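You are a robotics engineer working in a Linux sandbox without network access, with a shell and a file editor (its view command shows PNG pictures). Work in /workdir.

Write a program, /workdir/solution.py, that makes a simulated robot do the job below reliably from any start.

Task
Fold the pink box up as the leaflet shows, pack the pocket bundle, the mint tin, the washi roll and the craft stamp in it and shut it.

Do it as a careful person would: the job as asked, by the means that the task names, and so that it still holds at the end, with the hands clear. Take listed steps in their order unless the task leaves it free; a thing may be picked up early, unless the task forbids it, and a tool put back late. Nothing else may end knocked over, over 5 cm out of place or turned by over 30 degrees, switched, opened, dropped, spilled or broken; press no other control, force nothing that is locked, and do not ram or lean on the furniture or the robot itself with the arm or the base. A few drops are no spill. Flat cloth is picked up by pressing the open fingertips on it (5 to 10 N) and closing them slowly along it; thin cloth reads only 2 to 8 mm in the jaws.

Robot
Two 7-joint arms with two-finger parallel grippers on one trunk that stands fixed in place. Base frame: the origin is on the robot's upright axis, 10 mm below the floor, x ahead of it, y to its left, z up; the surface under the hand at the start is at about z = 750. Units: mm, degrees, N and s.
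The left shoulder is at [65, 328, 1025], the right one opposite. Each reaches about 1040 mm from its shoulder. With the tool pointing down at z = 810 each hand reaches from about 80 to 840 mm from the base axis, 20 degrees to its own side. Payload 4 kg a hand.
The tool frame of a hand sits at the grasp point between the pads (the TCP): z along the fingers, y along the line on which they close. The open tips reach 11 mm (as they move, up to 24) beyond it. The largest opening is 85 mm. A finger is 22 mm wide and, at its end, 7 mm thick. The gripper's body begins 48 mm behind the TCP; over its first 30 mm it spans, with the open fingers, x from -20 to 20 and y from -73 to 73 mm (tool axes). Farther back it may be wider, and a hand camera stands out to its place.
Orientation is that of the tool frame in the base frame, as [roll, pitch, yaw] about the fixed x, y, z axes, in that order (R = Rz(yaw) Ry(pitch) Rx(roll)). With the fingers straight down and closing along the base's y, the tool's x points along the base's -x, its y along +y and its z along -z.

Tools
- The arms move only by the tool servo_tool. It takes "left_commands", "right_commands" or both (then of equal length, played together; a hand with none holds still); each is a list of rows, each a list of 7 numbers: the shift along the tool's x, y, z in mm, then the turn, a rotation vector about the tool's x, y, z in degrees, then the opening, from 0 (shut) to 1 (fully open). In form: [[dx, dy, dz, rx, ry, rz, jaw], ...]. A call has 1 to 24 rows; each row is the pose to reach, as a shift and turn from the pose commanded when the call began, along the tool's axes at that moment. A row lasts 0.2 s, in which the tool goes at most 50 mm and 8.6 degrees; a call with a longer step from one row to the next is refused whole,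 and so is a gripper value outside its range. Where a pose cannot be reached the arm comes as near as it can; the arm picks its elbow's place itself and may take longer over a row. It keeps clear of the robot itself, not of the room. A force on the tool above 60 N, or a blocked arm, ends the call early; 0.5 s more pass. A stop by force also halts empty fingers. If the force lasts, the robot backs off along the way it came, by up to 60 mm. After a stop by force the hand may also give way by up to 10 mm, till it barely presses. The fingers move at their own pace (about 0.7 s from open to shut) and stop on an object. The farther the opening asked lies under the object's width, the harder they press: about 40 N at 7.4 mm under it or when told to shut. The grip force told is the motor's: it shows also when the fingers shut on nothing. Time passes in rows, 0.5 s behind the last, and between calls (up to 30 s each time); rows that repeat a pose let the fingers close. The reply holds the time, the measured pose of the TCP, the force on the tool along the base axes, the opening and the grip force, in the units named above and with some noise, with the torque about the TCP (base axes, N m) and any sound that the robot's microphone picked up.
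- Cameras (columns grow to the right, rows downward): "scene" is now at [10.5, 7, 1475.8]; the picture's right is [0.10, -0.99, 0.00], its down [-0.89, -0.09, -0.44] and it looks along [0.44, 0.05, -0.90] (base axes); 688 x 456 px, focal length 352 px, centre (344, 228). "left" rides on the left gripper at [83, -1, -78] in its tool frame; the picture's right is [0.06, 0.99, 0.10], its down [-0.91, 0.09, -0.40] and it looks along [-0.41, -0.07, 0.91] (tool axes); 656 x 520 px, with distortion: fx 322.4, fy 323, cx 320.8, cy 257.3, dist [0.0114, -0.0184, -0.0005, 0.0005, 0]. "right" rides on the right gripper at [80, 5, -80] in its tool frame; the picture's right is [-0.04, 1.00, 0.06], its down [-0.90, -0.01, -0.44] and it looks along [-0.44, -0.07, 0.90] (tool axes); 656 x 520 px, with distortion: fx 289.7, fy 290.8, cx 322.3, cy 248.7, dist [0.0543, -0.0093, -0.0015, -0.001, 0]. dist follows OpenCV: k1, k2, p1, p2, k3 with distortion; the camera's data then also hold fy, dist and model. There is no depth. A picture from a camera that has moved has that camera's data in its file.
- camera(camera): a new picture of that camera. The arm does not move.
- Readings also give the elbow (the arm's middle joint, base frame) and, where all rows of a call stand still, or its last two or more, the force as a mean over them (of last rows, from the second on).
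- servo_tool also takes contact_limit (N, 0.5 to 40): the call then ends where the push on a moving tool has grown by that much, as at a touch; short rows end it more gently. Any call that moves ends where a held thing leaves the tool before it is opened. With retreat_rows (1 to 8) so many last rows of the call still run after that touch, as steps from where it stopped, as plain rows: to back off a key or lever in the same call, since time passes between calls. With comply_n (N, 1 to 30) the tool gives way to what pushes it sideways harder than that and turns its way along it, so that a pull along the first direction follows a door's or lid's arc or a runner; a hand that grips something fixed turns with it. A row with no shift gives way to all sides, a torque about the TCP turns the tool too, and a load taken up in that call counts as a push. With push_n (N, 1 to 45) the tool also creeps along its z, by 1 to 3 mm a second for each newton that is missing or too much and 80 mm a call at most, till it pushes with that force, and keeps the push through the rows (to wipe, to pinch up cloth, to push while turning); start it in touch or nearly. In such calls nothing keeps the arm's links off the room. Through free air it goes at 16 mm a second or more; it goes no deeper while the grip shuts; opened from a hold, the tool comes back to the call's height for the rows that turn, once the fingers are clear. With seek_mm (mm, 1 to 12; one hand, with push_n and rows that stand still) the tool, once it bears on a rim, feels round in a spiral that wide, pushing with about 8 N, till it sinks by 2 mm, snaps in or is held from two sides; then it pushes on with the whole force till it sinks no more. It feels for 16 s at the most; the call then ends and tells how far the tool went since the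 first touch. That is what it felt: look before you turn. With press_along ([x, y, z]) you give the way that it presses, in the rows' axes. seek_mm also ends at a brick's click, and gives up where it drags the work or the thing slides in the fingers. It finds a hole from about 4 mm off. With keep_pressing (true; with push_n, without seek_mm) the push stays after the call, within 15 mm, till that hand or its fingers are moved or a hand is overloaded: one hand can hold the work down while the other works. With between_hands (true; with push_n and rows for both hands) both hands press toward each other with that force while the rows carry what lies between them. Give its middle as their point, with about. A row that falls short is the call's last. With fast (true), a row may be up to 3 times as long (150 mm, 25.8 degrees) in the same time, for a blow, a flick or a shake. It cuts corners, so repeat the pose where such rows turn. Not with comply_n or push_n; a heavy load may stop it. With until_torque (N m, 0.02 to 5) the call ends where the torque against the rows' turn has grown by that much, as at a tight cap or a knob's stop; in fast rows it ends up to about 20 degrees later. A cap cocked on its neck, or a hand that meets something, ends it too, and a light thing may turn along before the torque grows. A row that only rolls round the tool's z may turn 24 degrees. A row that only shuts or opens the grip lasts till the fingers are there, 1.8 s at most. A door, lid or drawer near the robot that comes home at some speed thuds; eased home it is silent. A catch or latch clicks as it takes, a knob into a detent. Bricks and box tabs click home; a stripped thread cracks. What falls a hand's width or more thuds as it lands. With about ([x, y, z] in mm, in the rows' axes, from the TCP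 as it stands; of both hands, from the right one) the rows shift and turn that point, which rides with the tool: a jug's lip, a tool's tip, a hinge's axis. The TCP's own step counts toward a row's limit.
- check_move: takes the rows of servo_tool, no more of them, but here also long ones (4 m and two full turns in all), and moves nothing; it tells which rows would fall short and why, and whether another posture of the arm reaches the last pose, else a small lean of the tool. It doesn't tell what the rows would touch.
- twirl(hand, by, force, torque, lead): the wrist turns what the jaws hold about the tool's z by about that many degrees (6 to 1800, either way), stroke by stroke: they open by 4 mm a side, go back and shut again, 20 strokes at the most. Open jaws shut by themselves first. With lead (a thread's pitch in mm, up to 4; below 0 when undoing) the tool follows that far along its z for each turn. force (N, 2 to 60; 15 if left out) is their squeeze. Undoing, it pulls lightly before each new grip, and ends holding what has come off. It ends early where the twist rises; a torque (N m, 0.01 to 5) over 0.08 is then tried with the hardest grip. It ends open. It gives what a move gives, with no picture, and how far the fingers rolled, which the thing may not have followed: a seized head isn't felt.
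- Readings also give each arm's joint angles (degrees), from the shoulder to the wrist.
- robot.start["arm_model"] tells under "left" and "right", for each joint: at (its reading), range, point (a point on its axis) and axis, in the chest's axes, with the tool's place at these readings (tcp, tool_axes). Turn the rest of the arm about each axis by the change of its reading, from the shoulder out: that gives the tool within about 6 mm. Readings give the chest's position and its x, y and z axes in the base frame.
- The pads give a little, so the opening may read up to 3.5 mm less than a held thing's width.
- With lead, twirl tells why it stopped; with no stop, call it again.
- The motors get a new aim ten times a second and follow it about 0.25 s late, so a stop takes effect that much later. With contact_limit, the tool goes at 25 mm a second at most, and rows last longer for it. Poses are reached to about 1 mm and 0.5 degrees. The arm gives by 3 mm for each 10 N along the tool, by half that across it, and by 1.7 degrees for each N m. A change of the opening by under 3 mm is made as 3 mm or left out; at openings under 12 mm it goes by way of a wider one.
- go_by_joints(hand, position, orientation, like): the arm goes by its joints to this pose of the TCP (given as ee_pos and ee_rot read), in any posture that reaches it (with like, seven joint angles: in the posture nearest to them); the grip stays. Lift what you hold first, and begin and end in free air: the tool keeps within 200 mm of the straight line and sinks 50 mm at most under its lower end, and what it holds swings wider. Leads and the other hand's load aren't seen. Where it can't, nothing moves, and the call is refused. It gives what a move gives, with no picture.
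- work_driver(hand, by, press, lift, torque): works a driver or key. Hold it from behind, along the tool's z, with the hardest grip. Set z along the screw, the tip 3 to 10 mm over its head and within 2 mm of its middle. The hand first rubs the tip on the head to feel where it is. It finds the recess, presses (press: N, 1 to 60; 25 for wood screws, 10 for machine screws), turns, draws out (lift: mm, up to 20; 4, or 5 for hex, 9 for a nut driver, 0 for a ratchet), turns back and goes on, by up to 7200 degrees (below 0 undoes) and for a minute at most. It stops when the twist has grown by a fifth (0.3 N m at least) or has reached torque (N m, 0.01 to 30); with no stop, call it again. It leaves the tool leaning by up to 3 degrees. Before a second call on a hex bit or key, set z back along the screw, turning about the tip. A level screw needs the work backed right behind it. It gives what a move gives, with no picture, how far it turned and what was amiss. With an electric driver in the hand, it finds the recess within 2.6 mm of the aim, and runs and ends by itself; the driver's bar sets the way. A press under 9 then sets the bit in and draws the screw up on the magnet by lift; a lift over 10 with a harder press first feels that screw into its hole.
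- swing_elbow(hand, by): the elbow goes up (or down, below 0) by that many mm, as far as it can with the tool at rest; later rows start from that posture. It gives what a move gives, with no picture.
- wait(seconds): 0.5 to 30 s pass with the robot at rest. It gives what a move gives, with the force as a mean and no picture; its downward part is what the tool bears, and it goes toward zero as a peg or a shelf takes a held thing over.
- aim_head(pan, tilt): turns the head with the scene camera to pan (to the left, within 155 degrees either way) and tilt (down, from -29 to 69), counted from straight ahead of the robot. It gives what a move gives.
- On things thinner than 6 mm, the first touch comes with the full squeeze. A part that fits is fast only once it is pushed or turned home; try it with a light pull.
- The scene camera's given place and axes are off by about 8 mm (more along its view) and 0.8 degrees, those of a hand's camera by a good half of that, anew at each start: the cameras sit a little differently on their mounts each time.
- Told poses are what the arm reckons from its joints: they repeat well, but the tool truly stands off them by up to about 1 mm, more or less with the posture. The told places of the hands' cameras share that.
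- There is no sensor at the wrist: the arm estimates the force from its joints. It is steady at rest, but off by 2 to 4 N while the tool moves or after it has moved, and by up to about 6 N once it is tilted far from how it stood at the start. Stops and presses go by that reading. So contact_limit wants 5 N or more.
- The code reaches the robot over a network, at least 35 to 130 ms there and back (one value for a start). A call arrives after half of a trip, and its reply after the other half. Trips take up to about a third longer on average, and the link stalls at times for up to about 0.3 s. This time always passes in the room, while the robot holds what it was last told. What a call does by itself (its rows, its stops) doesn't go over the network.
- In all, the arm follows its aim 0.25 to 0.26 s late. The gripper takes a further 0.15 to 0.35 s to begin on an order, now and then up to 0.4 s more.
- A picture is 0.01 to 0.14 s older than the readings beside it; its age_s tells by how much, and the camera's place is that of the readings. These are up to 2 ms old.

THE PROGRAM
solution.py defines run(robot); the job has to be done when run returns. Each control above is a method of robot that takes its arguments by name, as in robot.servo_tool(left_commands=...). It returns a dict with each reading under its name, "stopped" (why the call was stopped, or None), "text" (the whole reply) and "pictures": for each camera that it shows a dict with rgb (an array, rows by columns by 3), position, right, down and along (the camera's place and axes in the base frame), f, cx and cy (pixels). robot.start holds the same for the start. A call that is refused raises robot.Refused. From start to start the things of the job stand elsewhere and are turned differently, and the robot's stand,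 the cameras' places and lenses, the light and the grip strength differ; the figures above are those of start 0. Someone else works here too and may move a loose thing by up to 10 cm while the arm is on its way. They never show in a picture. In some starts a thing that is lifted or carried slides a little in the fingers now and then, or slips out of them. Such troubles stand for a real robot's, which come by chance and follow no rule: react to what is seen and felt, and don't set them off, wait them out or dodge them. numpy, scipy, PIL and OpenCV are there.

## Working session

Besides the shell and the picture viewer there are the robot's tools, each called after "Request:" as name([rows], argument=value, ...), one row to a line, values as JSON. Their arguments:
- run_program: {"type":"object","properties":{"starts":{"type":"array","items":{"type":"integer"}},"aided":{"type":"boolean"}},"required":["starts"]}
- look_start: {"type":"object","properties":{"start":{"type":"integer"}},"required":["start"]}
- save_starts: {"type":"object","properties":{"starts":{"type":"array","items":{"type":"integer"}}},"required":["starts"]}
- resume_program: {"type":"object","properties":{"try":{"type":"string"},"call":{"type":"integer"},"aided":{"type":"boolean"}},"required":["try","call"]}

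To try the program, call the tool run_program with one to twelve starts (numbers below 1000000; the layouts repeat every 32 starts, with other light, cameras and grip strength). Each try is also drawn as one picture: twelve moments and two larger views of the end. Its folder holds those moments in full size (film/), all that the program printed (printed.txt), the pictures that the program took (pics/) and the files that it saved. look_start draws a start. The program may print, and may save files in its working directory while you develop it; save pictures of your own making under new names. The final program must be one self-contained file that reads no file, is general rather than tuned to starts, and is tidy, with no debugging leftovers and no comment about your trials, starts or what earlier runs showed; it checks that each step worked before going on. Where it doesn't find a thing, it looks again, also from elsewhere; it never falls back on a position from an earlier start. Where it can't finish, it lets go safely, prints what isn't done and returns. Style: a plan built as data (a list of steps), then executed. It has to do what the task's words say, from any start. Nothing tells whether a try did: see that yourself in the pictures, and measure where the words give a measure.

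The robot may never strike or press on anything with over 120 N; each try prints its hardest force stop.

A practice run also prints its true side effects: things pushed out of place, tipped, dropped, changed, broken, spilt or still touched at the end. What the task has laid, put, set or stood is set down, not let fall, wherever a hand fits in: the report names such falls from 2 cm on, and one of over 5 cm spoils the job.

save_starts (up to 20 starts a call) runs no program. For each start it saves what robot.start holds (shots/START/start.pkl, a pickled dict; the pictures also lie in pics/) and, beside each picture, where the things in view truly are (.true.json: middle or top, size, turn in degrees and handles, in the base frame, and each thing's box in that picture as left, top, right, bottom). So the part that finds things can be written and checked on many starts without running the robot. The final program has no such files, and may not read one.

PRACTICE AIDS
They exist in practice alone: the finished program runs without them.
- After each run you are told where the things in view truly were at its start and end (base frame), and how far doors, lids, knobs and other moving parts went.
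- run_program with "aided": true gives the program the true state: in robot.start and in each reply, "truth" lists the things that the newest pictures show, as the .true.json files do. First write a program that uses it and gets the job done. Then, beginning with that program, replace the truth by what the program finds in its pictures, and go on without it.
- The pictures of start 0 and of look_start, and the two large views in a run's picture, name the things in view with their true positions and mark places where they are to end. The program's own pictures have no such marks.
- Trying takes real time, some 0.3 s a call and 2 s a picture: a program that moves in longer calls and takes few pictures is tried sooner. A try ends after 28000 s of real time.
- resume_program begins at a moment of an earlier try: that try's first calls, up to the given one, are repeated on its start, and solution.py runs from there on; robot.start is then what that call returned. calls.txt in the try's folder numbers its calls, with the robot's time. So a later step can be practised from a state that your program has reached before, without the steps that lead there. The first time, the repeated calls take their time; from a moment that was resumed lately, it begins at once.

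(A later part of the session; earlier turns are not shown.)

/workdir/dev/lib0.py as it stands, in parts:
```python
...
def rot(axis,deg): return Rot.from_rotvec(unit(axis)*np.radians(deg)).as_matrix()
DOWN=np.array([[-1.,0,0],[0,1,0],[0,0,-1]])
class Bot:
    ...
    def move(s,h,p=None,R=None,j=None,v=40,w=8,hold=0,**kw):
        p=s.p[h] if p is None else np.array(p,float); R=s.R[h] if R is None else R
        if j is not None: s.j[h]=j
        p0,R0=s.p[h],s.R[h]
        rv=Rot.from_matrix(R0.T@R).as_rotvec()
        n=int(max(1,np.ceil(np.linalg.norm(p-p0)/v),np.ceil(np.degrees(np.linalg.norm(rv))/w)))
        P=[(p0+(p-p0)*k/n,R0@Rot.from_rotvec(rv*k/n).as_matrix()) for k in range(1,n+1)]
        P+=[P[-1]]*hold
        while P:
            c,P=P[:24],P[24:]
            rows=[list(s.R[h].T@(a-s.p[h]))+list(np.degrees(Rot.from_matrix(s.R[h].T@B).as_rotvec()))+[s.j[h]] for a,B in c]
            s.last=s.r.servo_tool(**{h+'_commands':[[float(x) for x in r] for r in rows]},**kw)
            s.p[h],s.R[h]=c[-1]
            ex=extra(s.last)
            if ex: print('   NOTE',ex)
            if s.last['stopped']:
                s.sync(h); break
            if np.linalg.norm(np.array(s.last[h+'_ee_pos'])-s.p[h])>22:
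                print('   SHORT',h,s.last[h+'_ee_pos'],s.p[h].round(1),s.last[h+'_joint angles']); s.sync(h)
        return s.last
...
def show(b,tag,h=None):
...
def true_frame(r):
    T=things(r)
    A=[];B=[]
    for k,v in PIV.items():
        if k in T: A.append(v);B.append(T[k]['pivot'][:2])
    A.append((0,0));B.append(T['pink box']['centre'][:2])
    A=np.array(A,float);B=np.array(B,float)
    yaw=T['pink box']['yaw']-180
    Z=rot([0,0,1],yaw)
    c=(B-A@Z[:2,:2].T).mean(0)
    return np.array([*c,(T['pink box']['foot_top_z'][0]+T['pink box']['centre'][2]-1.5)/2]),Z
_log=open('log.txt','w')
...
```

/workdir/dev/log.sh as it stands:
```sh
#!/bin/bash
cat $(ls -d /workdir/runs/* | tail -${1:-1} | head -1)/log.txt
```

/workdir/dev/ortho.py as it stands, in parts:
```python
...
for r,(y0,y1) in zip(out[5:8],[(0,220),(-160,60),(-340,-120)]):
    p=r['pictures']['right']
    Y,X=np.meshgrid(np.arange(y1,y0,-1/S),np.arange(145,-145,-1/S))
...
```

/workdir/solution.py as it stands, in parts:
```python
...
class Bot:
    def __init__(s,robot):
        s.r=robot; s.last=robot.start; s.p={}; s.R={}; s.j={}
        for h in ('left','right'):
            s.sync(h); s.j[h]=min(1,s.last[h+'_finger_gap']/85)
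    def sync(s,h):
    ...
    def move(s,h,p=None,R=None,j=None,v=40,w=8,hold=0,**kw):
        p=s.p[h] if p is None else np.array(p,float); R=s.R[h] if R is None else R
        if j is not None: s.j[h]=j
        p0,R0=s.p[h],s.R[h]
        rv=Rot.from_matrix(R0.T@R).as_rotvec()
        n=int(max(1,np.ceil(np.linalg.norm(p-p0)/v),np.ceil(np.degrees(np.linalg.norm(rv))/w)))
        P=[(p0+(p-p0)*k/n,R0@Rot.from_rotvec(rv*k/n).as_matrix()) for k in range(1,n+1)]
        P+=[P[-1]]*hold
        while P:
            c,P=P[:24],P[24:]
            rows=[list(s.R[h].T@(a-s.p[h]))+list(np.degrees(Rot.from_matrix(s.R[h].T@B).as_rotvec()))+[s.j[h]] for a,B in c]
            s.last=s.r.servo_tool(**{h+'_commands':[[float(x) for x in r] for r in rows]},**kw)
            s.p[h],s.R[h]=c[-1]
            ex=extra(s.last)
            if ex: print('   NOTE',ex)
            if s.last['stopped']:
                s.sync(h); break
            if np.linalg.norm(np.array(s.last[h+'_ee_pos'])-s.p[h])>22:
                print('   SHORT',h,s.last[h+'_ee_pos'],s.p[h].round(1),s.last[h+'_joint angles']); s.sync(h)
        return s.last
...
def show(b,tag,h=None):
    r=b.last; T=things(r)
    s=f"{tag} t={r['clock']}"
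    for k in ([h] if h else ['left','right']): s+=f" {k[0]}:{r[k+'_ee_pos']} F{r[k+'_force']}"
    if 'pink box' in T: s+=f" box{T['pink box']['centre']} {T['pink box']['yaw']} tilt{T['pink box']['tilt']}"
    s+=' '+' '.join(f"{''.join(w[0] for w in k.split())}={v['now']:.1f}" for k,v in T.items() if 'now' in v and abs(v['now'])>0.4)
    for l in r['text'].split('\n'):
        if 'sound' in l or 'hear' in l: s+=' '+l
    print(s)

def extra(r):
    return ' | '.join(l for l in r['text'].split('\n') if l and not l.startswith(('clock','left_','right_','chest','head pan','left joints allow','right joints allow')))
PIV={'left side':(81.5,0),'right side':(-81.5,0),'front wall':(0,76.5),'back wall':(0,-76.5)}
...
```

Request:
resume_program(try="008_start3", call=3, aided=true)

```text
start 3: the program ran to its end; ended at 41 s after 18 calls; force stops 0; side effects: swap box is still touched; picture: runs/013_start3/film.png
truly, at the start (base frame, mm): pink box middle [444.0, -170.0, 737.0], turned 177.0 degrees; pocket bundle middle [429.0, 64.0, 745.0], turned -117.0 degrees; pink box inside top [444.0, -172.0, 739.0], turned 177.0 degrees; mint tin middle [495.0, 166.0, 745.0], turned 39.0 degrees; washi roll middle [515.0, 58.0, 745.0], turned 25.0 degrees; craft stamp middle [398.0, 171.0, 746.0], turned 159.0 degrees; pink box back wall middle [439.0, -272.0, 737.0], turned to -0.0 degrees (shut 90.0, open 0.0); pink box left back ear middle [545.0, -276.0, 737.0], turned to 0.0 degrees (shut 90.0, open 0.0); pink box left side middle [550.0, -176.0, 737.0], turned to -0.0 degrees (shut 90.0, open 0.0); pink box lid middle [434.0, -368.0, 737.0], turned to 0.0 degrees (shut 90.0, open 0.0); pink box left lid wing middle [530.0, -375.0, 737.0],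 turned to 0.0 degrees (shut 90.0, open 0.0); pink box right back ear middle [333.0, -266.0, 737.0], turned to 0.0 degrees (shut 90.0, open 0.0); pink box right side middle [338.0, -165.0, 737.0], turned to -0.0 degrees (shut 90.0, open 0.0); pink box right lid wing middle [338.0, -366.0, 737.0], turned to 0.0 degrees (shut 90.0, open 0.0); pink box front wall middle [449.0, -69.0, 737.0], turned to -0.0 degrees (shut 90.0, open 0.0); pink box left front ear middle [554.0, -73.0, 737.0], turned to -0.0 degrees (shut 90.0, open 0.0)
truly, at the end (base frame, mm): pink box middle [445.0, -172.0, 737.0], turned 177.0 degrees; pocket bundle middle [429.0, 64.0, 745.0], turned -117.0 degrees; pink box inside top [445.0, -174.0, 739.0], turned 177.0 degrees; mint tin middle [495.0, 166.0, 745.0], turned 39.0 degrees; washi roll middle [515.0, 58.0, 745.0], turned 25.0 degrees; craft stamp middle [398.0, 171.0, 746.0], turned 159.0 degrees; pink box left side middle [551.0, -177.0, 737.0], turned to 0.0 degrees (shut 90.0, open 0.0); pink box right side middle [339.0, -167.0, 737.0], turned to -0.0 degrees (shut 90.0, open 0.0); pink box right back ear middle [335.0, -268.0, 737.0], turned to 0.0 degrees (shut 90.0, open 0.0); pink box left front ear middle [556.0, -75.0, 737.0], turned to 0.0 degrees (shut 90.0, open 0.0); pink box front wall middle [450.0, -71.0, 737.0], turned to 0.0 degrees (shut 90.0, open 0.0); pink box left back ear middle [546.0, -278.0, 737.0], turned to 0.0 degrees (shut 90.0, open 0.0); pink box right front ear middle [344.0, -65.0, 737.0], turned to 0.0 degrees (shut 90.0, open 0.0); pink box back wall middle [440.0, -273.0, 737.0], turned to 0.0 degrees (shut 90.0, open 0.0); pink box wall top middle [451.0, -43.0, 737.0], turned to -0.0 degrees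 (shut 90.0, open 0.0); pink box inner wall middle [453.0, -16.0, 737.0], turned to -0.0 degrees (shut 90.0, open 0.0)
truly, parts that move: pink box back wall turns from 90 (shut) to 0 (open) degrees: -0 at the start, -0 to -0 on the way, 0 at the end; pink box left back ear turns from 90 (shut) to 0 (open) degrees: 0 at the start, 0 to 0 on the way, 0 at the end; pink box left side turns from 90 (shut) to 0 (open) degrees: -0 at the start, -0 to -0 on the way, 0 at the end; pink box lid turns from 90 (shut) to 0 (open) degrees: 0 at the start, 0 to 0 on the way, 0 at the end; pink box left lid wing turns from 90 (shut) to 0 (open) degrees: 0 at the start, 0 to 0 on the way, 0 at the end; pink box right back ear turns from 90 (shut) to 0 (open) degrees: 0 at the start, 0 to 0 on the way, 0 at the end; pink box right side turns from 90 (shut) to 0 (open) degrees: -0 at the start, -0 to -0 on the way, -0 at the end; pink box right lid wing turns from 90 (shut) to 0 (open) degrees: 0 at the start, 0 to 0 on the way, 0 at the end
```

```bash
/workdir/dev/log.sh
```

```text
l press t=20.6 l:[500.8, -166.3, 764.0] F[-6.4, 9.2, 28.0] r:[298.1, -173.0, 769.9] F[1.2, -1.3, 2.7] box[444.0, -171.0, 737.0] 177.0 tilt0 
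z1 t=26.2 r:[350.1, -175.2, 750.7] F[0.5, -1.7, 2.4] box[445.0, -172.0, 737.0] 177.0 tilt0 
z0 t=27.0 r:[349.9, -175.1, 750.1] F[0.6, -1.7, 2.0] box[445.0, -172.0, 737.0] 177.0 tilt0 
z-1 t=27.8 r:[350.4, -175.0, 749.7] F[0.9, -2.0, 4.2] box[445.0, -172.0, 737.0] 177.0 tilt0 
r x t=30.0 l:[501.3, -167.0, 763.8] F[-5.5, 8.1, 27.4] r:[363.8, -175.8, 752.0] F[-2.2, -1.7, 6.5] box[445.0, -172.0, 737.0] 177.0 tilt0 
a5 t=31.0 l:[501.4, -167.0, 763.8] F[-5.6, 8.0, 27.6] r:[365.9, -175.9, 753.8] F[0.7, -1.7, 1.9] box[445.0, -172.0, 737.0] 177.0 tilt0 
       85.3
a10 t=32.0 l:[501.4, -167.1, 763.8] F[-5.5, 7.9, 27.5] r:[365.8, -176.4, 758.6] F[1.2, -1.5, 1.0] box[445.0, -172.0, 737.0] 177.0 tilt0 
       85.3
a15 t=33.1 l:[501.5, -167.1, 763.8] F[-5.5, 7.9, 27.3] r:[367.3, -176.5, 762.3] F[0.1, -2.4, 2.1] box[445.0, -172.0, 737.0] 177.0 tilt0 
       85.3
a20 t=34.1 l:[501.5, -167.2, 763.8] F[-5.5, 8.0, 27.6] r:[368.0, -175.6, 766.2] F[1.2, -2.0, 1.9] box[445.0, -172.0, 737.0] 177.0 tilt0 
       85.3
a25 t=35.1 l:[501.5, -167.2, 763.8] F[-5.3, 7.6, 27.2] r:[369.5, -176.9, 769.7] F[1.3, -2.1, 1.1] box[445.0, -172.0, 737.0] 177.0 tilt0 
       85.3
a30 t=36.3 l:[501.6, -167.3, 763.8] F[-5.2, 7.5, 27.2] r:[371.3, -176.8, 773.6] F[1.1, -1.6, 1.6] box[445.0, -172.0, 737.0] 177.0 tilt0 
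       85.3
a40 t=37.6 l:[501.6, -167.3, 763.8] F[-5.2, 7.4, 27.2] r:[375.6, -177.0, 779.5] F[0.4, -0.6, 1.3] box[445.0, -172.0, 737.0] 177.0 tilt0 
       85.3
a50 t=39.0 l:[501.7, -167.4, 763.8] F[-5.2, 7.4, 27.2] r:[380.7, -176.7, 785.7] F[1.1, -1.5, 0.2] box[445.0, -172.0, 737.0] 177.0 tilt0 
       85.3
rel t=40.6 l:[501.7, -167.4, 763.8] F[-5.1, 7.3, 27.1] r:[360.3, -177.0, 790.4] F[0.2, -1.3, 2.0] box[445.0, -172.0, 737.0] 177.0 tilt0 
```

```bash
cd /workdir; sed -i 's/s.p\[h\])>22/s.p[h])>35/' dev/lib0.py; cat dev/lib0.py > solution.py; cat >> solution.py <<'EOF'
def run(robot):
    b=Bot(robot)
    c,Z=np.array([444,-170.4,735.8]),rot([0,0,1],-3)
    W=lambda x,y,z:c+Z@np.array([x,y,z])
    def tip(h,p,R,off=(0,0,24),**k): return b.move(h,W(*p)-R@np.array(off),R,**k)
    RL=Z@rot([0,1,0],15)@rot([1,0,0],-5)@rot([0,0,1],-90)@DOWN
    RR=Z@rot([0,1,0],-1)@DOWN
    tip('left',(30,0,12),RL,off=(11,0,24))
    tip('left',(26,0,-9),RL,off=(11,0,24),v=8); show(b,'l press')
    tip('right',(-145,0,0.3),RR)
    tip('right',(-127,0,.3),RR,v=5); show(b,f'r x')
    for a in (6,12,16,20,25,30,40,50,60):
        t=np.radians(a)
        tip('right',(-81.5-11+7.5-42*np.cos(t),0,.3+45*np.sin(t)),RR,v=3); show(b,f'a{a}')
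    b.move('right',b.p['right']+[-35,0,0],v=5); show(b,'rel')
EOF
```

```text
(no output)
```

Request:
resume_program(try="008_start3", call=3, aided=true)

```text
start 3: the program ran to its end; ended at 35 s after 14 calls; force stops 0; side effects: swap box is still touched; picture: runs/014_start3/film.png
truly, at the start (base frame, mm): pink box middle [444.0, -170.0, 737.0], turned 177.0 degrees; pocket bundle middle [429.0, 64.0, 745.0], turned -117.0 degrees; pink box inside top [444.0, -172.0, 739.0], turned 177.0 degrees; mint tin middle [495.0, 166.0, 745.0], turned 39.0 degrees; washi roll middle [515.0, 58.0, 745.0], turned 25.0 degrees; craft stamp middle [398.0, 171.0, 746.0], turned 159.0 degrees; pink box back wall middle [439.0, -272.0, 737.0], turned to -0.0 degrees (shut 90.0, open 0.0); pink box left back ear middle [545.0, -276.0, 737.0], turned to 0.0 degrees (shut 90.0, open 0.0); pink box left side middle [550.0, -176.0, 737.0], turned to -0.0 degrees (shut 90.0, open 0.0); pink box lid middle [434.0, -368.0, 737.0], turned to 0.0 degrees (shut 90.0, open 0.0); pink box left lid wing middle [530.0, -375.0, 737.0], turned to 0.0 degrees (shut 90.0, open 0.0); pink box right back ear middle [333.0, -266.0, 737.0], turned to 0.0 degrees (shut 90.0, open 0.0); pink box right side middle [338.0, -165.0, 737.0], turned to -0.0 degrees (shut 90.0, open 0.0); pink box right lid wing middle [338.0, -366.0, 737.0], turned to 0.0 degrees (shut 90.0, open 0.0); pink box front wall middle [449.0, -69.0, 737.0], turned to -0.0 degrees (shut 90.0, open 0.0); pink box left front ear middle [554.0, -73.0, 737.0], turned to -0.0 degrees (shut 90.0, open 0.0)
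truly, at the end (base frame, mm): pink box middle [451.0, -173.0, 737.0], turned 177.0 degrees; pocket bundle middle [429.0, 64.0, 745.0], turned -117.0 degrees; pink box inside top [451.0, -174.0, 739.0], turned 177.0 degrees; mint tin middle [495.0, 166.0, 745.0], turned 39.0 degrees; washi roll middle [515.0, 58.0, 745.0], turned 25.0 degrees; craft stamp middle [398.0, 171.0, 746.0], turned 159.0 degrees; pink box right side middle [346.0, -167.0, 741.0], turned to 7.5 degrees (shut 90.0, open 0.0); pink box left side middle [557.0, -178.0, 737.0], turned to 0.0 degrees (shut 90.0, open 0.0); pink box back wall middle [446.0, -274.0, 737.0], turned to 0.0 degrees (shut 90.0, open 0.0); pink box front wall middle [457.0, -71.0, 737.0], turned to 0.0 degrees (shut 90.0, open 0.0); pink box left back ear middle [552.0, -279.0, 737.0], turned to 0.0 degrees (shut 90.0, open 0.0); pink box right back ear middle [340.0, -268.0, 741.0], turned to 0.0 degrees (shut 90.0, open 0.0); pink box right front ear middle [351.0, -65.0, 741.0], turned to 0.0 degrees (shut 90.0, open 0.0); pink box left front ear middle [563.0, -76.0, 737.0], turned to 0.0 degrees (shut 90.0, open 0.0); pink box wall top middle [458.0, -44.0, 737.0], turned to -0.0 degrees (shut 90.0, open 0.0); pink box inner wall middle [460.0, -16.0, 737.0], turned to -0.0 degrees (shut 90.0, open 0.0)
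truly, parts that move: pink box back wall turns from 90 (shut) to 0 (open) degrees: -0 at the start, -0 to -0 on the way, 0 at the end; pink box left back ear turns from 90 (shut) to 0 (open) degrees: 0 at the start, 0 to 0 on the way, 0 at the end; pink box left side turns from 90 (shut) to 0 (open) degrees: -0 at the start, -0 to -0 on the way, 0 at the end; pink box lid turns from 90 (shut) to 0 (open) degrees: 0 at the start, 0 to 0 on the way, 0 at the end; pink box left lid wing turns from 90 (shut) to 0 (open) degrees: 0 at the start, 0 to 0 on the way, 0 at the end; pink box right back ear turns from 90 (shut) to 0 (open) degrees: 0 at the start, 0 to 0 on the way, 0 at the end; pink box right side turns from 90 (shut) to 0 (open) degrees: -0 at the start, -0 to 26.6 on the way, 7.5 at the end; pink box right lid wing turns from 90 (shut) to 0 (open) degrees: 0 at the start, 0 to 0 on the way, 0 at the end
```

```bash
/workdir/dev/log.sh
```

```text
l press t=20.9 l:[478.3, -180.9, 762.5] F[-2.2, 7.0, 16.6] r:[298.3, -173.1, 769.8] F[1.1, -1.0, 2.5] box[444.0, -170.0, 737.0] 177.0 tilt0 
r x t=23.1 l:[482.9, -182.6, 762.7] F[6.6, 0.3, 13.8] r:[310.1, -163.4, 759.9] F[-11.2, -2.8, 3.8] box[451.0, -173.0, 737.0] 177.0 tilt0 
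a6 t=24.1 l:[483.0, -182.6, 762.7] F[6.7, 0.2, 13.4] r:[310.5, -163.6, 763.2] F[-11.0, -2.1, 1.0] box[451.0, -173.0, 737.0] 177.0 tilt0 rs=4.2
a12 t=25.1 l:[483.0, -182.6, 762.7] F[6.9, 0.1, 13.4] r:[310.9, -163.9, 767.5] F[-10.0, -1.5, 0.4] box[451.0, -173.0, 737.0] 177.0 tilt0 rs=9.0
a16 t=26.1 l:[483.1, -182.6, 762.7] F[6.9, 0.0, 13.3] r:[311.6, -163.6, 771.0] F[-9.2, -1.4, 0.3] box[452.0, -173.0, 737.0] 177.0 tilt0 rs=13.1
a20 t=27.1 l:[483.3, -182.6, 762.7] F[7.1, 0.0, 13.3] r:[312.7, -163.7, 773.7] F[-8.8, -0.7, 0.8] box[452.0, -173.0, 737.0] 177.0 tilt0 rs=16.5
a25 t=28.1 l:[483.4, -182.7, 762.7] F[7.4, -0.2, 13.1] r:[313.8, -163.9, 777.4] F[-10.3, -0.3, 1.2] box[452.0, -173.0, 737.0] 177.0 tilt0 rs=20.9
a30 t=29.1 l:[483.5, -182.7, 762.8] F[7.6, -0.3, 13.0] r:[315.9, -164.1, 781.7] F[-10.5, -2.1, 2.5] box[452.0, -173.0, 737.0] 177.0 tilt0 rs=26.6
a40 t=30.3 l:[483.2, -182.6, 762.8] F[6.8, -0.1, 13.4] r:[327.0, -163.6, 788.8] F[1.9, -1.4, 1.3] box[452.0, -173.0, 737.0] 177.0 tilt0 rs=7.5
a50 t=31.5 l:[483.1, -182.6, 762.8] F[6.6, -0.1, 13.5] r:[331.6, -163.9, 794.5] F[0.7, -1.6, 1.9] box[452.0, -173.0, 737.0] 177.0 tilt0 rs=7.5
a60 t=32.7 l:[483.0, -182.6, 762.8] F[6.5, -0.1, 13.5] r:[338.0, -164.7, 799.1] F[0.5, -1.5, 3.0] box[452.0, -173.0, 737.0] 177.0 tilt0 rs=7.5
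rel t=34.7 l:[482.8, -182.7, 762.6] F[6.4, -0.1, 13.5] r:[303.2, -164.3, 799.4] F[1.8, -0.1, 2.4] box[451.0, -173.0, 737.0] 177.0 tilt0 rs=7.5
```

```bash
cd /workdir; cat > dev/vis.py <<'EOF'
import numpy as np,cv2,pickle,json
def proj(p,P):
    d=P-p['position']; z=np.maximum(d@p['along'],1e-3); x=d@p['right']/z; y=d@p['down']/z
    k1,k2,p1,p2,k3=p.get('dist',[0]*5); r2=np.minimum(x*x+y*y,3); f=1+k1*r2+k2*r2*r2
    xd=x*f+2*p1*x*y+p2*(r2+2*x*x); yd=y*f+p1*(r2+2*y*y)+2*p2*x*y
    return xd*p['f']+p['cx'],yd*p.get('fy',p['f'])+p['cy']
def truth(s):
    T={}
    for c in ['scene','left','right']:
        for t in json.load(open(f'/workdir/shots/{s}/pics/000_{c}.true.json'))['things']: T[t['name']]=t
    return T
def start(s): return pickle.load(open(f'/workdir/shots/{s}/start.pkl','rb'))
EOF
cd dev; python3 - <<'EOF'
from vis import *
ims=[]
for s in range(32):
    p=start(s)['pictures']['scene'];z=truth(s)['pink box']['foot_top_z'][0]
    Y,X=np.meshgrid(np.arange(500,-800,-3.4),np.arange(950,50,-3.4))
    u,v=proj(p,np.stack([X,Y,X*0+z],-1))
    im=cv2.remap(p['rgb'][...,::-1].copy(),u.astype('f4'),v.astype('f4'),cv2.INTER_LINEAR)
    for y in (335,-335): cv2.circle(im,(int((500-y)/3.4),int((950-60)/3.4)),int(730/3.4),(255,255,0),1)
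    cv2.putText(im,str(s),(5,20),0,0.7,(0,255,255),2); ims.append(im)
ims+= [ims[0]*0]*3
cv2.imwrite('../v/a.png',np.vstack([np.hstack(ims[i*5:i*5+5]) for i in range(7)]))
EOF
```

```text
(no output)
```

View /workdir/v/a.png

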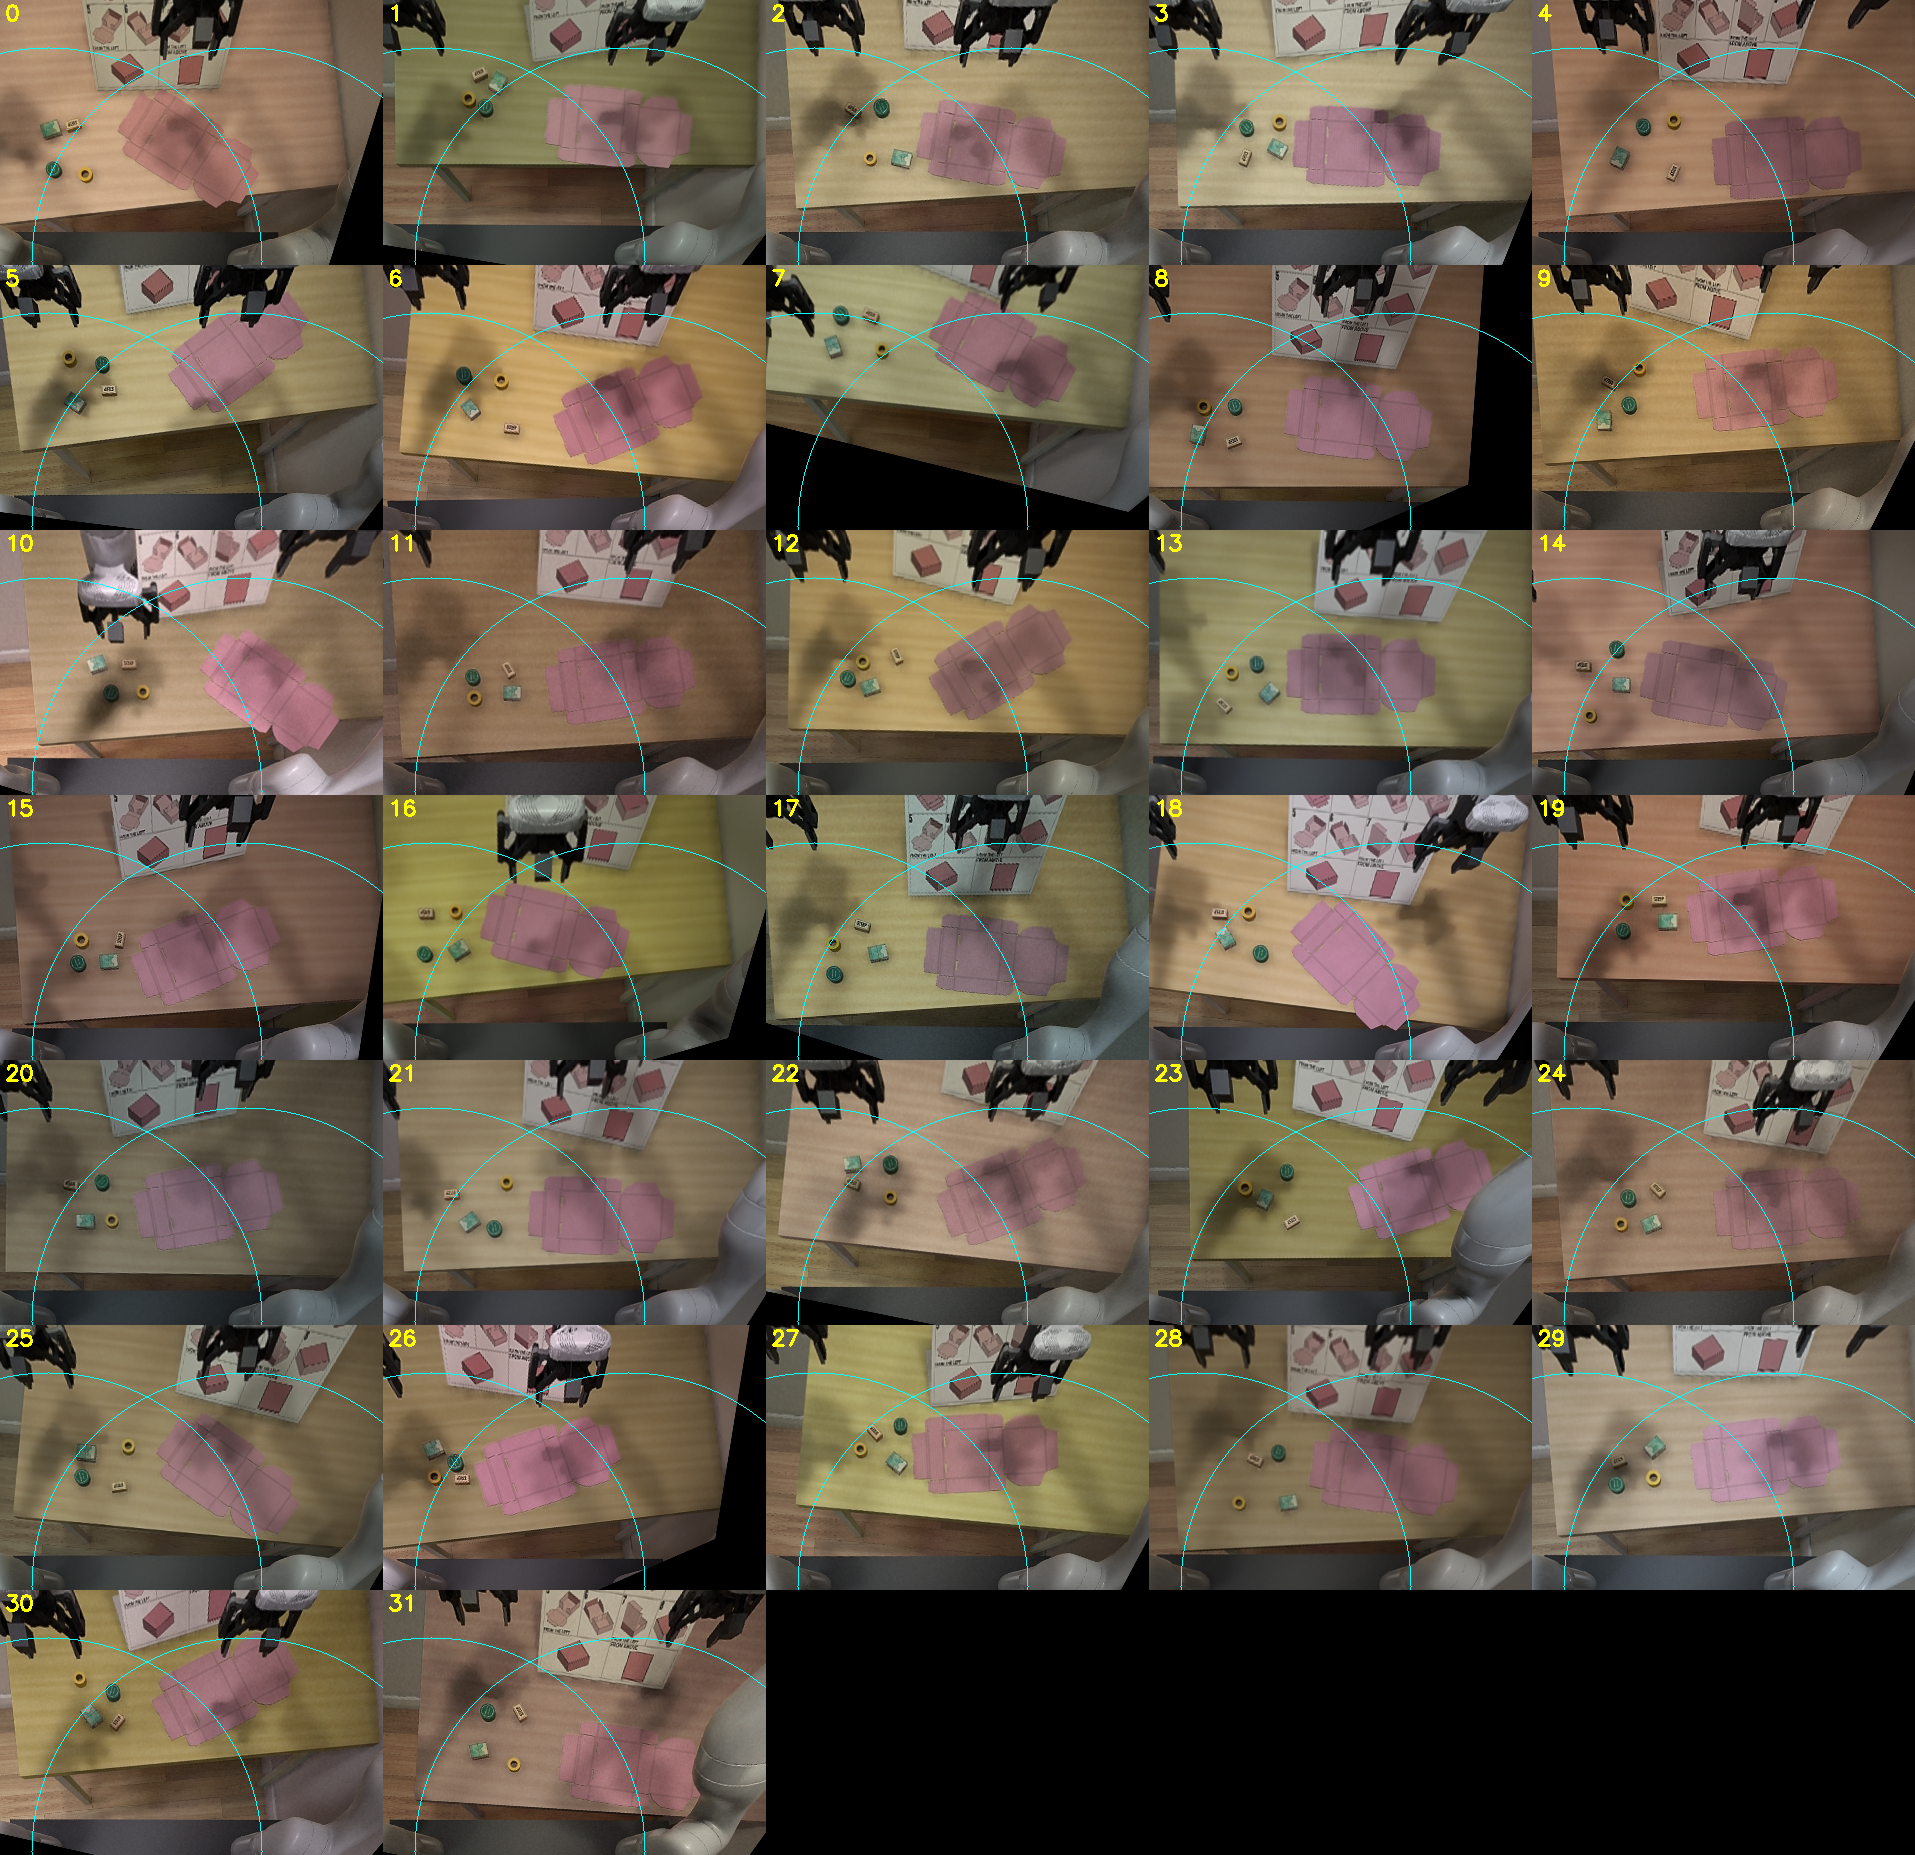

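```bash
cd /workdir; cat > dev/lib1.py <<'EOF'
import numpy as np, cv2, pickle, json
from scipy.spatial.transform import Rotation as Rot
_log=open('log.txt','w')
def print(*a): _log.write(' '.join(str(x) for x in a)+'\n'); _log.flush()
def unit(v):
    v=np.asarray(v,float); return v/np.linalg.norm(v)
def rot(axis,deg): return Rot.from_rotvec(unit(axis)*np.radians(deg)).as_matrix()
DOWN=np.array([[-1.,0,0],[0,1,0],[0,0,-1]])
def ori(yaw=0,lx=0,ly=0):
    "tool down, yawed, its body leaning toward +X by lx and +Y by ly"
    return Rot.from_rotvec(np.radians([-ly,lx,0])).as_matrix()@rot([0,0,1],yaw)@DOWN
def things(r):
    t=r.get('truth',[]); t=t['things'] if isinstance(t,dict) else t
    return {x['name'].replace('pink box ',''):x for x in t}
def extra(r):
    return ' | '.join(l for l in r['text'].split('\n') if l and not l.startswith(('clock','left_','right_','chest','head pan','left joints allow','right joints allow')))
PIV={'left side':(81.5,0),'right side':(-81.5,0),'front wall':(0,76.5),'back wall':(0,-76.5)}
def true_frame(r):
    T=things(r); A=[];B=[]
    for k,v in PIV.items():
        if k in T: A.append(v);B.append(T[k]['pivot'][:2])
    A.append((0,0));B.append(T['pink box']['centre'][:2])
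    A=np.array(A,float);B=np.array(B,float)
    Z=rot([0,0,1],T['pink box']['yaw']-180)
    c=(B-A@Z[:2,:2].T).mean(0)
    return np.array([*c,(T['pink box']['foot_top_z'][0]+T['pink box']['centre'][2]-1.5)/2]),Z
def tipz(j):
    return -33.2+np.sqrt(57.5**2-(42.7*j-5.7)**2)
class Bot:
    def __init__(s,robot,z=None):
        s.r=robot; s.last=robot.start; s.p={}; s.R={}; s.j={}; s.z=z
        for h in ('left','right'):
            s.sync(h); s.j[h]=min(1,s.last[h+'_finger_gap']/85)
        s.frame()
    def frame(s):
        s.c,s.Z=true_frame(s.last)
        if s.z: s.c[2]=s.z
    def W(s,p): return s.c+s.Z@np.array(p,float)
    def sync(s,h):
        s.p[h]=np.array(s.last[h+'_ee_pos'],float)
        s.R[h]=Rot.from_euler('xyz',s.last[h+'_ee_rot'],degrees=True).as_matrix()
    def local(s,h,off=(0,0,24)):
        R=Rot.from_euler('xyz',s.last[h+'_ee_rot'],degrees=True).as_matrix()
        return s.Z.T@(np.array(s.last[h+'_ee_pos'])+R@np.array(off)-s.c)
    def run(s,h,way,j=None,v=45,w=8,hold=0,**kw):
        if j is not None: s.j[h]=j
        p0,R0=s.p[h],s.R[h]; P=[]
        for x in way:
            p,R=x[:2]; vv=x[2] if len(x)>2 else v
            rv=Rot.from_matrix(R0.T@R).as_rotvec()
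            n=int(max(1,np.ceil(np.linalg.norm(p-p0)/vv),np.ceil(np.degrees(np.linalg.norm(rv))/w)))
            P+=[(p0+(p-p0)*k/n,R0@Rot.from_rotvec(rv*k/n).as_matrix()) for k in range(1,n+1)]
            p0,R0=p,R
        P+=[P[-1]]*hold
        while P:
            c,P=P[:24],P[24:]
            rows=[list(s.R[h].T@(a-s.p[h]))+list(np.degrees(Rot.from_matrix(s.R[h].T@B).as_rotvec()))+[s.j[h]] for a,B in c]
            s.last=s.r.servo_tool(**{h+'_commands':[[float(x) for x in r] for r in rows]},**kw)
            s.p[h],s.R[h]=c[-1]
            ex=extra(s.last)
            if ex: print('   NOTE',ex[:260],s.last[h+'_joint angles'] if 'short' in ex else '')
            if s.last['stopped'] or 'short' in ex or 'push_n' in kw:
                s.sync(h)
                if s.last['stopped']: break
        return s.last
    def path(s,h,pts,R=None,off=(0,0,24),**k):
        R=s.R[h] if R is None else s.Z@R
        return s.run(h,[(s.W(p[:3])-R@np.array(off),R,*p[3:]) for p in pts],**k)
    def up(s,h,z=90,**k):
        p=s.local(h); return s.path(h,[(p[0],p[1],max(z,p[2]))],**k)
    def hop(s,h,p,R,z=90,**k):
        q=s.local(h); R=s.Z@R; off=np.array([0,0,24.]); z=max(z,p[2])
        return s.run(h,[(s.W((q[0],q[1],max(z,q[2])))-s.R[h]@off,s.R[h]),(s.W((p[0],p[1],z))-R@off,R),(s.W(p)-R@off,R)],**k)
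    def press(s,h,x,y,R,f=35,z=90):
        s.hop(h,(x,y,10),R,z,j=0)
        s.run(h,[(s.p[h],s.R[h])],hold=2,push_n=f,press_along=[float(x) for x in s.R[h].T@[0,0,-1]],keep_pressing=True)
        s.show('press',h)
    def release(s,h,z=90):
        s.up(h,z); s.sync(h)
    def wait(s,t): s.last=s.r.wait(seconds=t)
    def show(s,tag,h=None):
        r=s.last; T=things(r); o=f"{tag} t={r['clock']}"
        for k in ([h] if h else ['left','right']): o+=f" {k[0]}:{s.local(k).round(1).tolist()} F{r[k+'_force']}".replace(', ',',')
        if 'pink box' in T: o+=f" box{T['pink box']['centre']} {T['pink box']['yaw']}".replace('.0','')+(f" tilt{T['pink box']['tilt']}" if T['pink box']['tilt'] else '')
        o+=' '+' '.join(f"{''.join(w[0] for w in k.split())}={v['now']:.0f}" for k,v in sorted(T.items()) if 'now' in v and abs(v['now'])>0.6)
        print(o)
def raise_panel(b,h,H,u,L,R,top,hold,half=11,first=55):
    "H hinge point, u outward direction"
    H=np.array([*H,0.]);u=np.array([*u,0.]);ez=np.array([0,0,1.])
    P=lambda a,z,v=None:(*(H+u*(a+half)+ez*z),)+((v,) if v else ())
    b.hop(h,P(L+5,4),R,70,j=0)
    b.path(h,[P(L+5,.3),P(L-9,.3,5)],R); b.show('edge',h)
    b.path(h,[P((L-9)*np.cos(t),.3+(L-5)*np.sin(t)) for t in np.radians(np.arange(5,first+1,5))],R); b.show('stroke1',h)
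    b.path(h,[P(L*.6,L+5,10),P(L+6,L,15),P(L+6,1.5,20)],R); b.show('rest',h); b.frame()
    r=L-13
    pts=[P(L*np.cos(t)+1.5*np.sin(t)-2,max(1.5,L*np.sin(t)-13),8) for t in np.radians(np.arange(15,91,7.5))]
    pts+=[P(r*np.cos(t)+1.5*np.sin(t)-2,1.5+r*np.sin(t)-1.5*np.cos(t)) for t in np.radians(np.linspace(100,top,int((top-100)/10)+2))]
    b.path(h,pts,R); b.show('stroke2',h)
    if hold: b.wait(hold)
    b.path(h,pts[::-2][:-3]+[P(L*.7,L+25)],R); b.show('rest',h); b.frame()
def fold_ear(b,h,sx,sy,R,top=165,hold=0,z=9,r=42):
    H=np.array([81.5*sx,73.5*sy]); pts=[]
    for a in np.linspace(-35,top,int((top+35)/12)+1):
        t=np.radians(a); d=np.array([-sx*np.sin(t),sy*np.cos(t)]); n=np.array([sx*np.cos(t),sy*np.sin(t)])
        sup=11*abs(n@R[:2,0])+9*abs(n@R[:2,1])
        pts.append((*(H+r*d+(1.5+sup)*n),z))
    b.hop(h,pts[0],R,80,j=0)
    b.path(h,pts[:11],R); b.show('ear mid',h)
    b.path(h,pts[11:],R); b.show('ear',h)
    if hold: b.wait(hold)
    b.path(h,pts[::-2][1:6]+[(*pts[::-2][5][:2],80)],R); b.show('ear rest',h)
EOF
cat dev/lib1.py > solution.py; cat >> solution.py <<'EOF'
def run(robot):
    b=Bot(robot,735.8)
    off=(0,0,11)
    b.hop('right',(0,-25,10),ori())
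    b.path('right',[(0,-25,0,5)],ori(),off); b.show('press','right')
    b.path('right',[(-8,-55,0)],ori(8),off,v=4); b.show('drag','right')
    b.path('right',[(5,-35,0)],ori(3),off,v=4); b.show('drag','right')
    b.frame()
    b.hop('right',(-147,-15,40),ori(),40,j=0)
    b.press('left',20,20,ori(0,10,15))
    raise_panel(b,'right',(-81.5,-15),(-1,0),49,ori(0,-1),128,6)
    b.hop('right',(-100,-150,90),ori())
    b.release('left',20)
    b.press('left',-15,20,ori(0,-10,15),z=20)
    b.hop('right',(147,-130,90),ori())
    raise_panel(b,'right',(81.5,-15),(1,0),49,ori(0,1),128,6)
    fold_ear(b,'right',1,-1,ori(),top=150)
    b.release('left',20)
    b.hop('right',(0,-130,90),ori())
    b.press('left',20,20,ori(0,10,15),z=20,f=15)
    fold_ear(b,'right',-1,-1,ori(),top=170)
EOF
```

```text
(no output)
```

Request:
run_program(starts=[3], aided=true)

```text
start 3: the program ran to its end; ended at 90 s after 38 calls; force stops 0; side effects: swap box is still touched; picture: runs/015_start3/film.png
truly, at the start (base frame, mm): pink box middle [444.0, -170.0, 737.0], turned 177.0 degrees; pocket bundle middle [429.0, 64.0, 745.0], turned -117.0 degrees; pink box inside top [444.0, -172.0, 739.0], turned 177.0 degrees; mint tin middle [495.0, 166.0, 745.0], turned 39.0 degrees; washi roll middle [515.0, 58.0, 745.0], turned 25.0 degrees; craft stamp middle [398.0, 171.0, 746.0], turned 159.0 degrees; pink box back wall middle [439.0, -272.0, 737.0], turned to -0.0 degrees (shut 90.0, open 0.0); pink box left back ear middle [545.0, -276.0, 737.0], turned to 0.0 degrees (shut 90.0, open 0.0); pink box left side middle [550.0, -176.0, 737.0], turned to -0.0 degrees (shut 90.0, open 0.0); pink box lid middle [434.0, -368.0, 737.0], turned to 0.0 degrees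 (shut 90.0, open 0.0); pink box left lid wing middle [530.0, -375.0, 737.0], turned to 0.0 degrees (shut 90.0, open 0.0); pink box right back ear middle [333.0, -266.0, 737.0], turned to 0.0 degrees (shut 90.0, open 0.0); pink box right side middle [338.0, -165.0, 737.0], turned to -0.0 degrees (shut 90.0, open 0.0); pink box right lid wing middle [338.0, -366.0, 737.0], turned to 0.0 degrees (shut 90.0, open 0.0); pink box front wall middle [449.0, -69.0, 737.0], turned to -0.0 degrees (shut 90.0, open 0.0); pink box left front ear middle [554.0, -73.0, 737.0], turned to -0.0 degrees (shut 90.0, open 0.0)
truly, at the end (base frame, mm): pink box middle [450.0, -184.0, 737.0], turned 179.0 degrees; pocket bundle middle [429.0, 64.0, 745.0], turned -117.0 degrees; pink box inside top [450.0, -185.0, 739.0], turned 179.0 degrees; mint tin middle [495.0, 166.0, 745.0], turned 39.0 degrees; washi roll middle [515.0, 58.0, 745.0], turned 25.0 degrees; craft stamp middle [398.0, 171.0, 746.0], turned 159.0 degrees; pink box front wall middle [452.0, -82.0, 737.0], turned to 0.0 degrees (shut 90.0, open 0.0); pink box left side middle [556.0, -185.0, 738.0], turned to 0.5 degrees (shut 90.0, open 0.0); pink box wall top middle [452.0, -54.0, 737.0], turned to -0.0 degrees (shut 90.0, open 0.0); pink box right back ear middle [342.0, -282.0, 737.0], turned to 0.0 degrees (shut 90.0, open 0.0); pink box left front ear middle [558.0, -83.0, 738.0], turned to 0.0 degrees (shut 90.0, open 0.0); pink box back wall middle [448.0, -285.0, 737.0], turned to 0.0 degrees (shut 90.0, open 0.0); pink box right side middle [344.0, -182.0, 737.0], turned to 0.0 degrees (shut 90.0, open 0.0); pink box inner wall middle [453.0, -27.0, 737.0], turned to -0.0 degrees (shut 90.0, open 0.0); pink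 box right lid wing middle [350.0, -382.0, 737.0], turned to 0.0 degrees (shut 90.0, open 0.0); pink box lid middle [446.0, -381.0, 737.0], turned to -0.0 degrees (shut 90.0, open 0.0)
truly, parts that move: pink box back wall turns from 90 (shut) to 0 (open) degrees: -0 at the start, -0 to -0 on the way, 0 at the end; pink box left back ear turns from 90 (shut) to 0 (open) degrees: 0 at the start, 0 to 0 on the way, 0 at the end; pink box left side turns from 90 (shut) to 0 (open) degrees: -0 at the start, -0 to 2.3 on the way, 0.5 at the end; pink box lid turns from 90 (shut) to 0 (open) degrees: 0 at the start, 0 to 0 on the way, -0 at the end; pink box left lid wing turns from 90 (shut) to 0 (open) degrees: 0 at the start, 0 to 0 on the way, 0 at the end; pink box right back ear turns from 90 (shut) to 0 (open) degrees: 0 at the start, 0 to 0 on the way, 0 at the end; pink box right side turns from 90 (shut) to 0 (open) degrees: -0 at the start, -0 to -0 on the way, 0 at the end; pink box right lid wing turns from 90 (shut) to 0 (open) degrees: 0 at the start, 0 to 0 on the way, 0 at the end
```

```bash
/workdir/dev/log.sh
```

```text
press t=3.8 r:[0.5,-24.9,-10.5] F[-0.6,-0.5,10.1] box[444, -170, 737] 177 
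drag t=6.0 r:[-7.2,-52.8,-10.6] F[1.3,0.9,8.1] box[434, -189, 737] -179 
drag t=7.8 r:[5.1,-35.9,-10.6] F[-0.4,-3.2,6.9] box[445, -179, 737] 179 
press t=15.6 l:[20.7,18.8,4.5] F[-2.6,7.1,17.8] box[446, -179, 737] 179 
edge t=18.4 r:[-137.8,-16.4,0.1] F[-7.9,-2.3,2.4] box[449, -181, 737] 179 
stroke1 t=21.2 r:[-115.4,-14.4,37.2] F[-0.7,-1.4,1.9] box[449, -181, 737] 179 
rest t=24.0 r:[-147.1,-14.8,2.3] F[0.4,-2.2,1.6] box[449, -181, 737] 179 
stroke2 t=27.8 r:[-68.7,-15.1,30.8] F[-0.6,0.1,1.8] box[449, -182, 737] 179 
rest t=37.0 r:[-126.6,-15.0,74.2] F[0.3,-0.5,1.0] box[449, -182, 737] 179 
press t=42.6 l:[-15.2,20.1,4.3] F[-6.4,10.2,31.6] box[450, -181, 737] 179 
edge t=48.1 r:[141.0,-16.3,2.9] F[14.0,-0.5,0.2] box[449, -182, 737] 179 ls=2
stroke1 t=50.9 r:[116.2,-15.2,37.0] F[0.4,-1.3,2.0] box[449, -182, 737] 179 
rest t=52.9 r:[147.9,-14.9,2.0] F[0.7,-0.6,1.2] box[449, -182, 737] 179 
stroke2 t=56.7 r:[69.7,-15.5,31.7] F[0.4,-0.4,1.4] box[450, -183, 737] 179 
rest t=66.1 r:[127.4,-15.1,74.2] F[0.7,-2.3,1.6] box[450, -183, 737] 179 
ear mid t=70.6 r:[40.0,-85.1,9.5] F[0.3,-0.7,2.5] box[450, -183, 737] 179 
ear t=72.4 r:[47.5,-44.5,9.7] F[1.4,-1.8,1.6] box[450, -183, 737] 179 
ear rest t=75.2 r:[76.5,-117.7,80.0] F[0.5,-1.3,1.0] box[450, -183, 737] 179 
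press t=80.9 l:[18.9,20.1,4.5] F[-2.0,3.8,13.3] box[450, -183, 737] 179 
ear mid t=85.7 r:[-40.8,-87.7,9.5] F[0.3,-2.2,1.0] box[450, -183, 737] 179 
ear t=87.7 r:[-60.5,-34.7,9.7] F[0.2,-0.9,1.6] box[450, -183, 737] 179 
ear rest t=89.8 r:[-61.0,-112.9,79.9] F[0.5,-2.1,0.2] box[450, -183, 737] 179 
```

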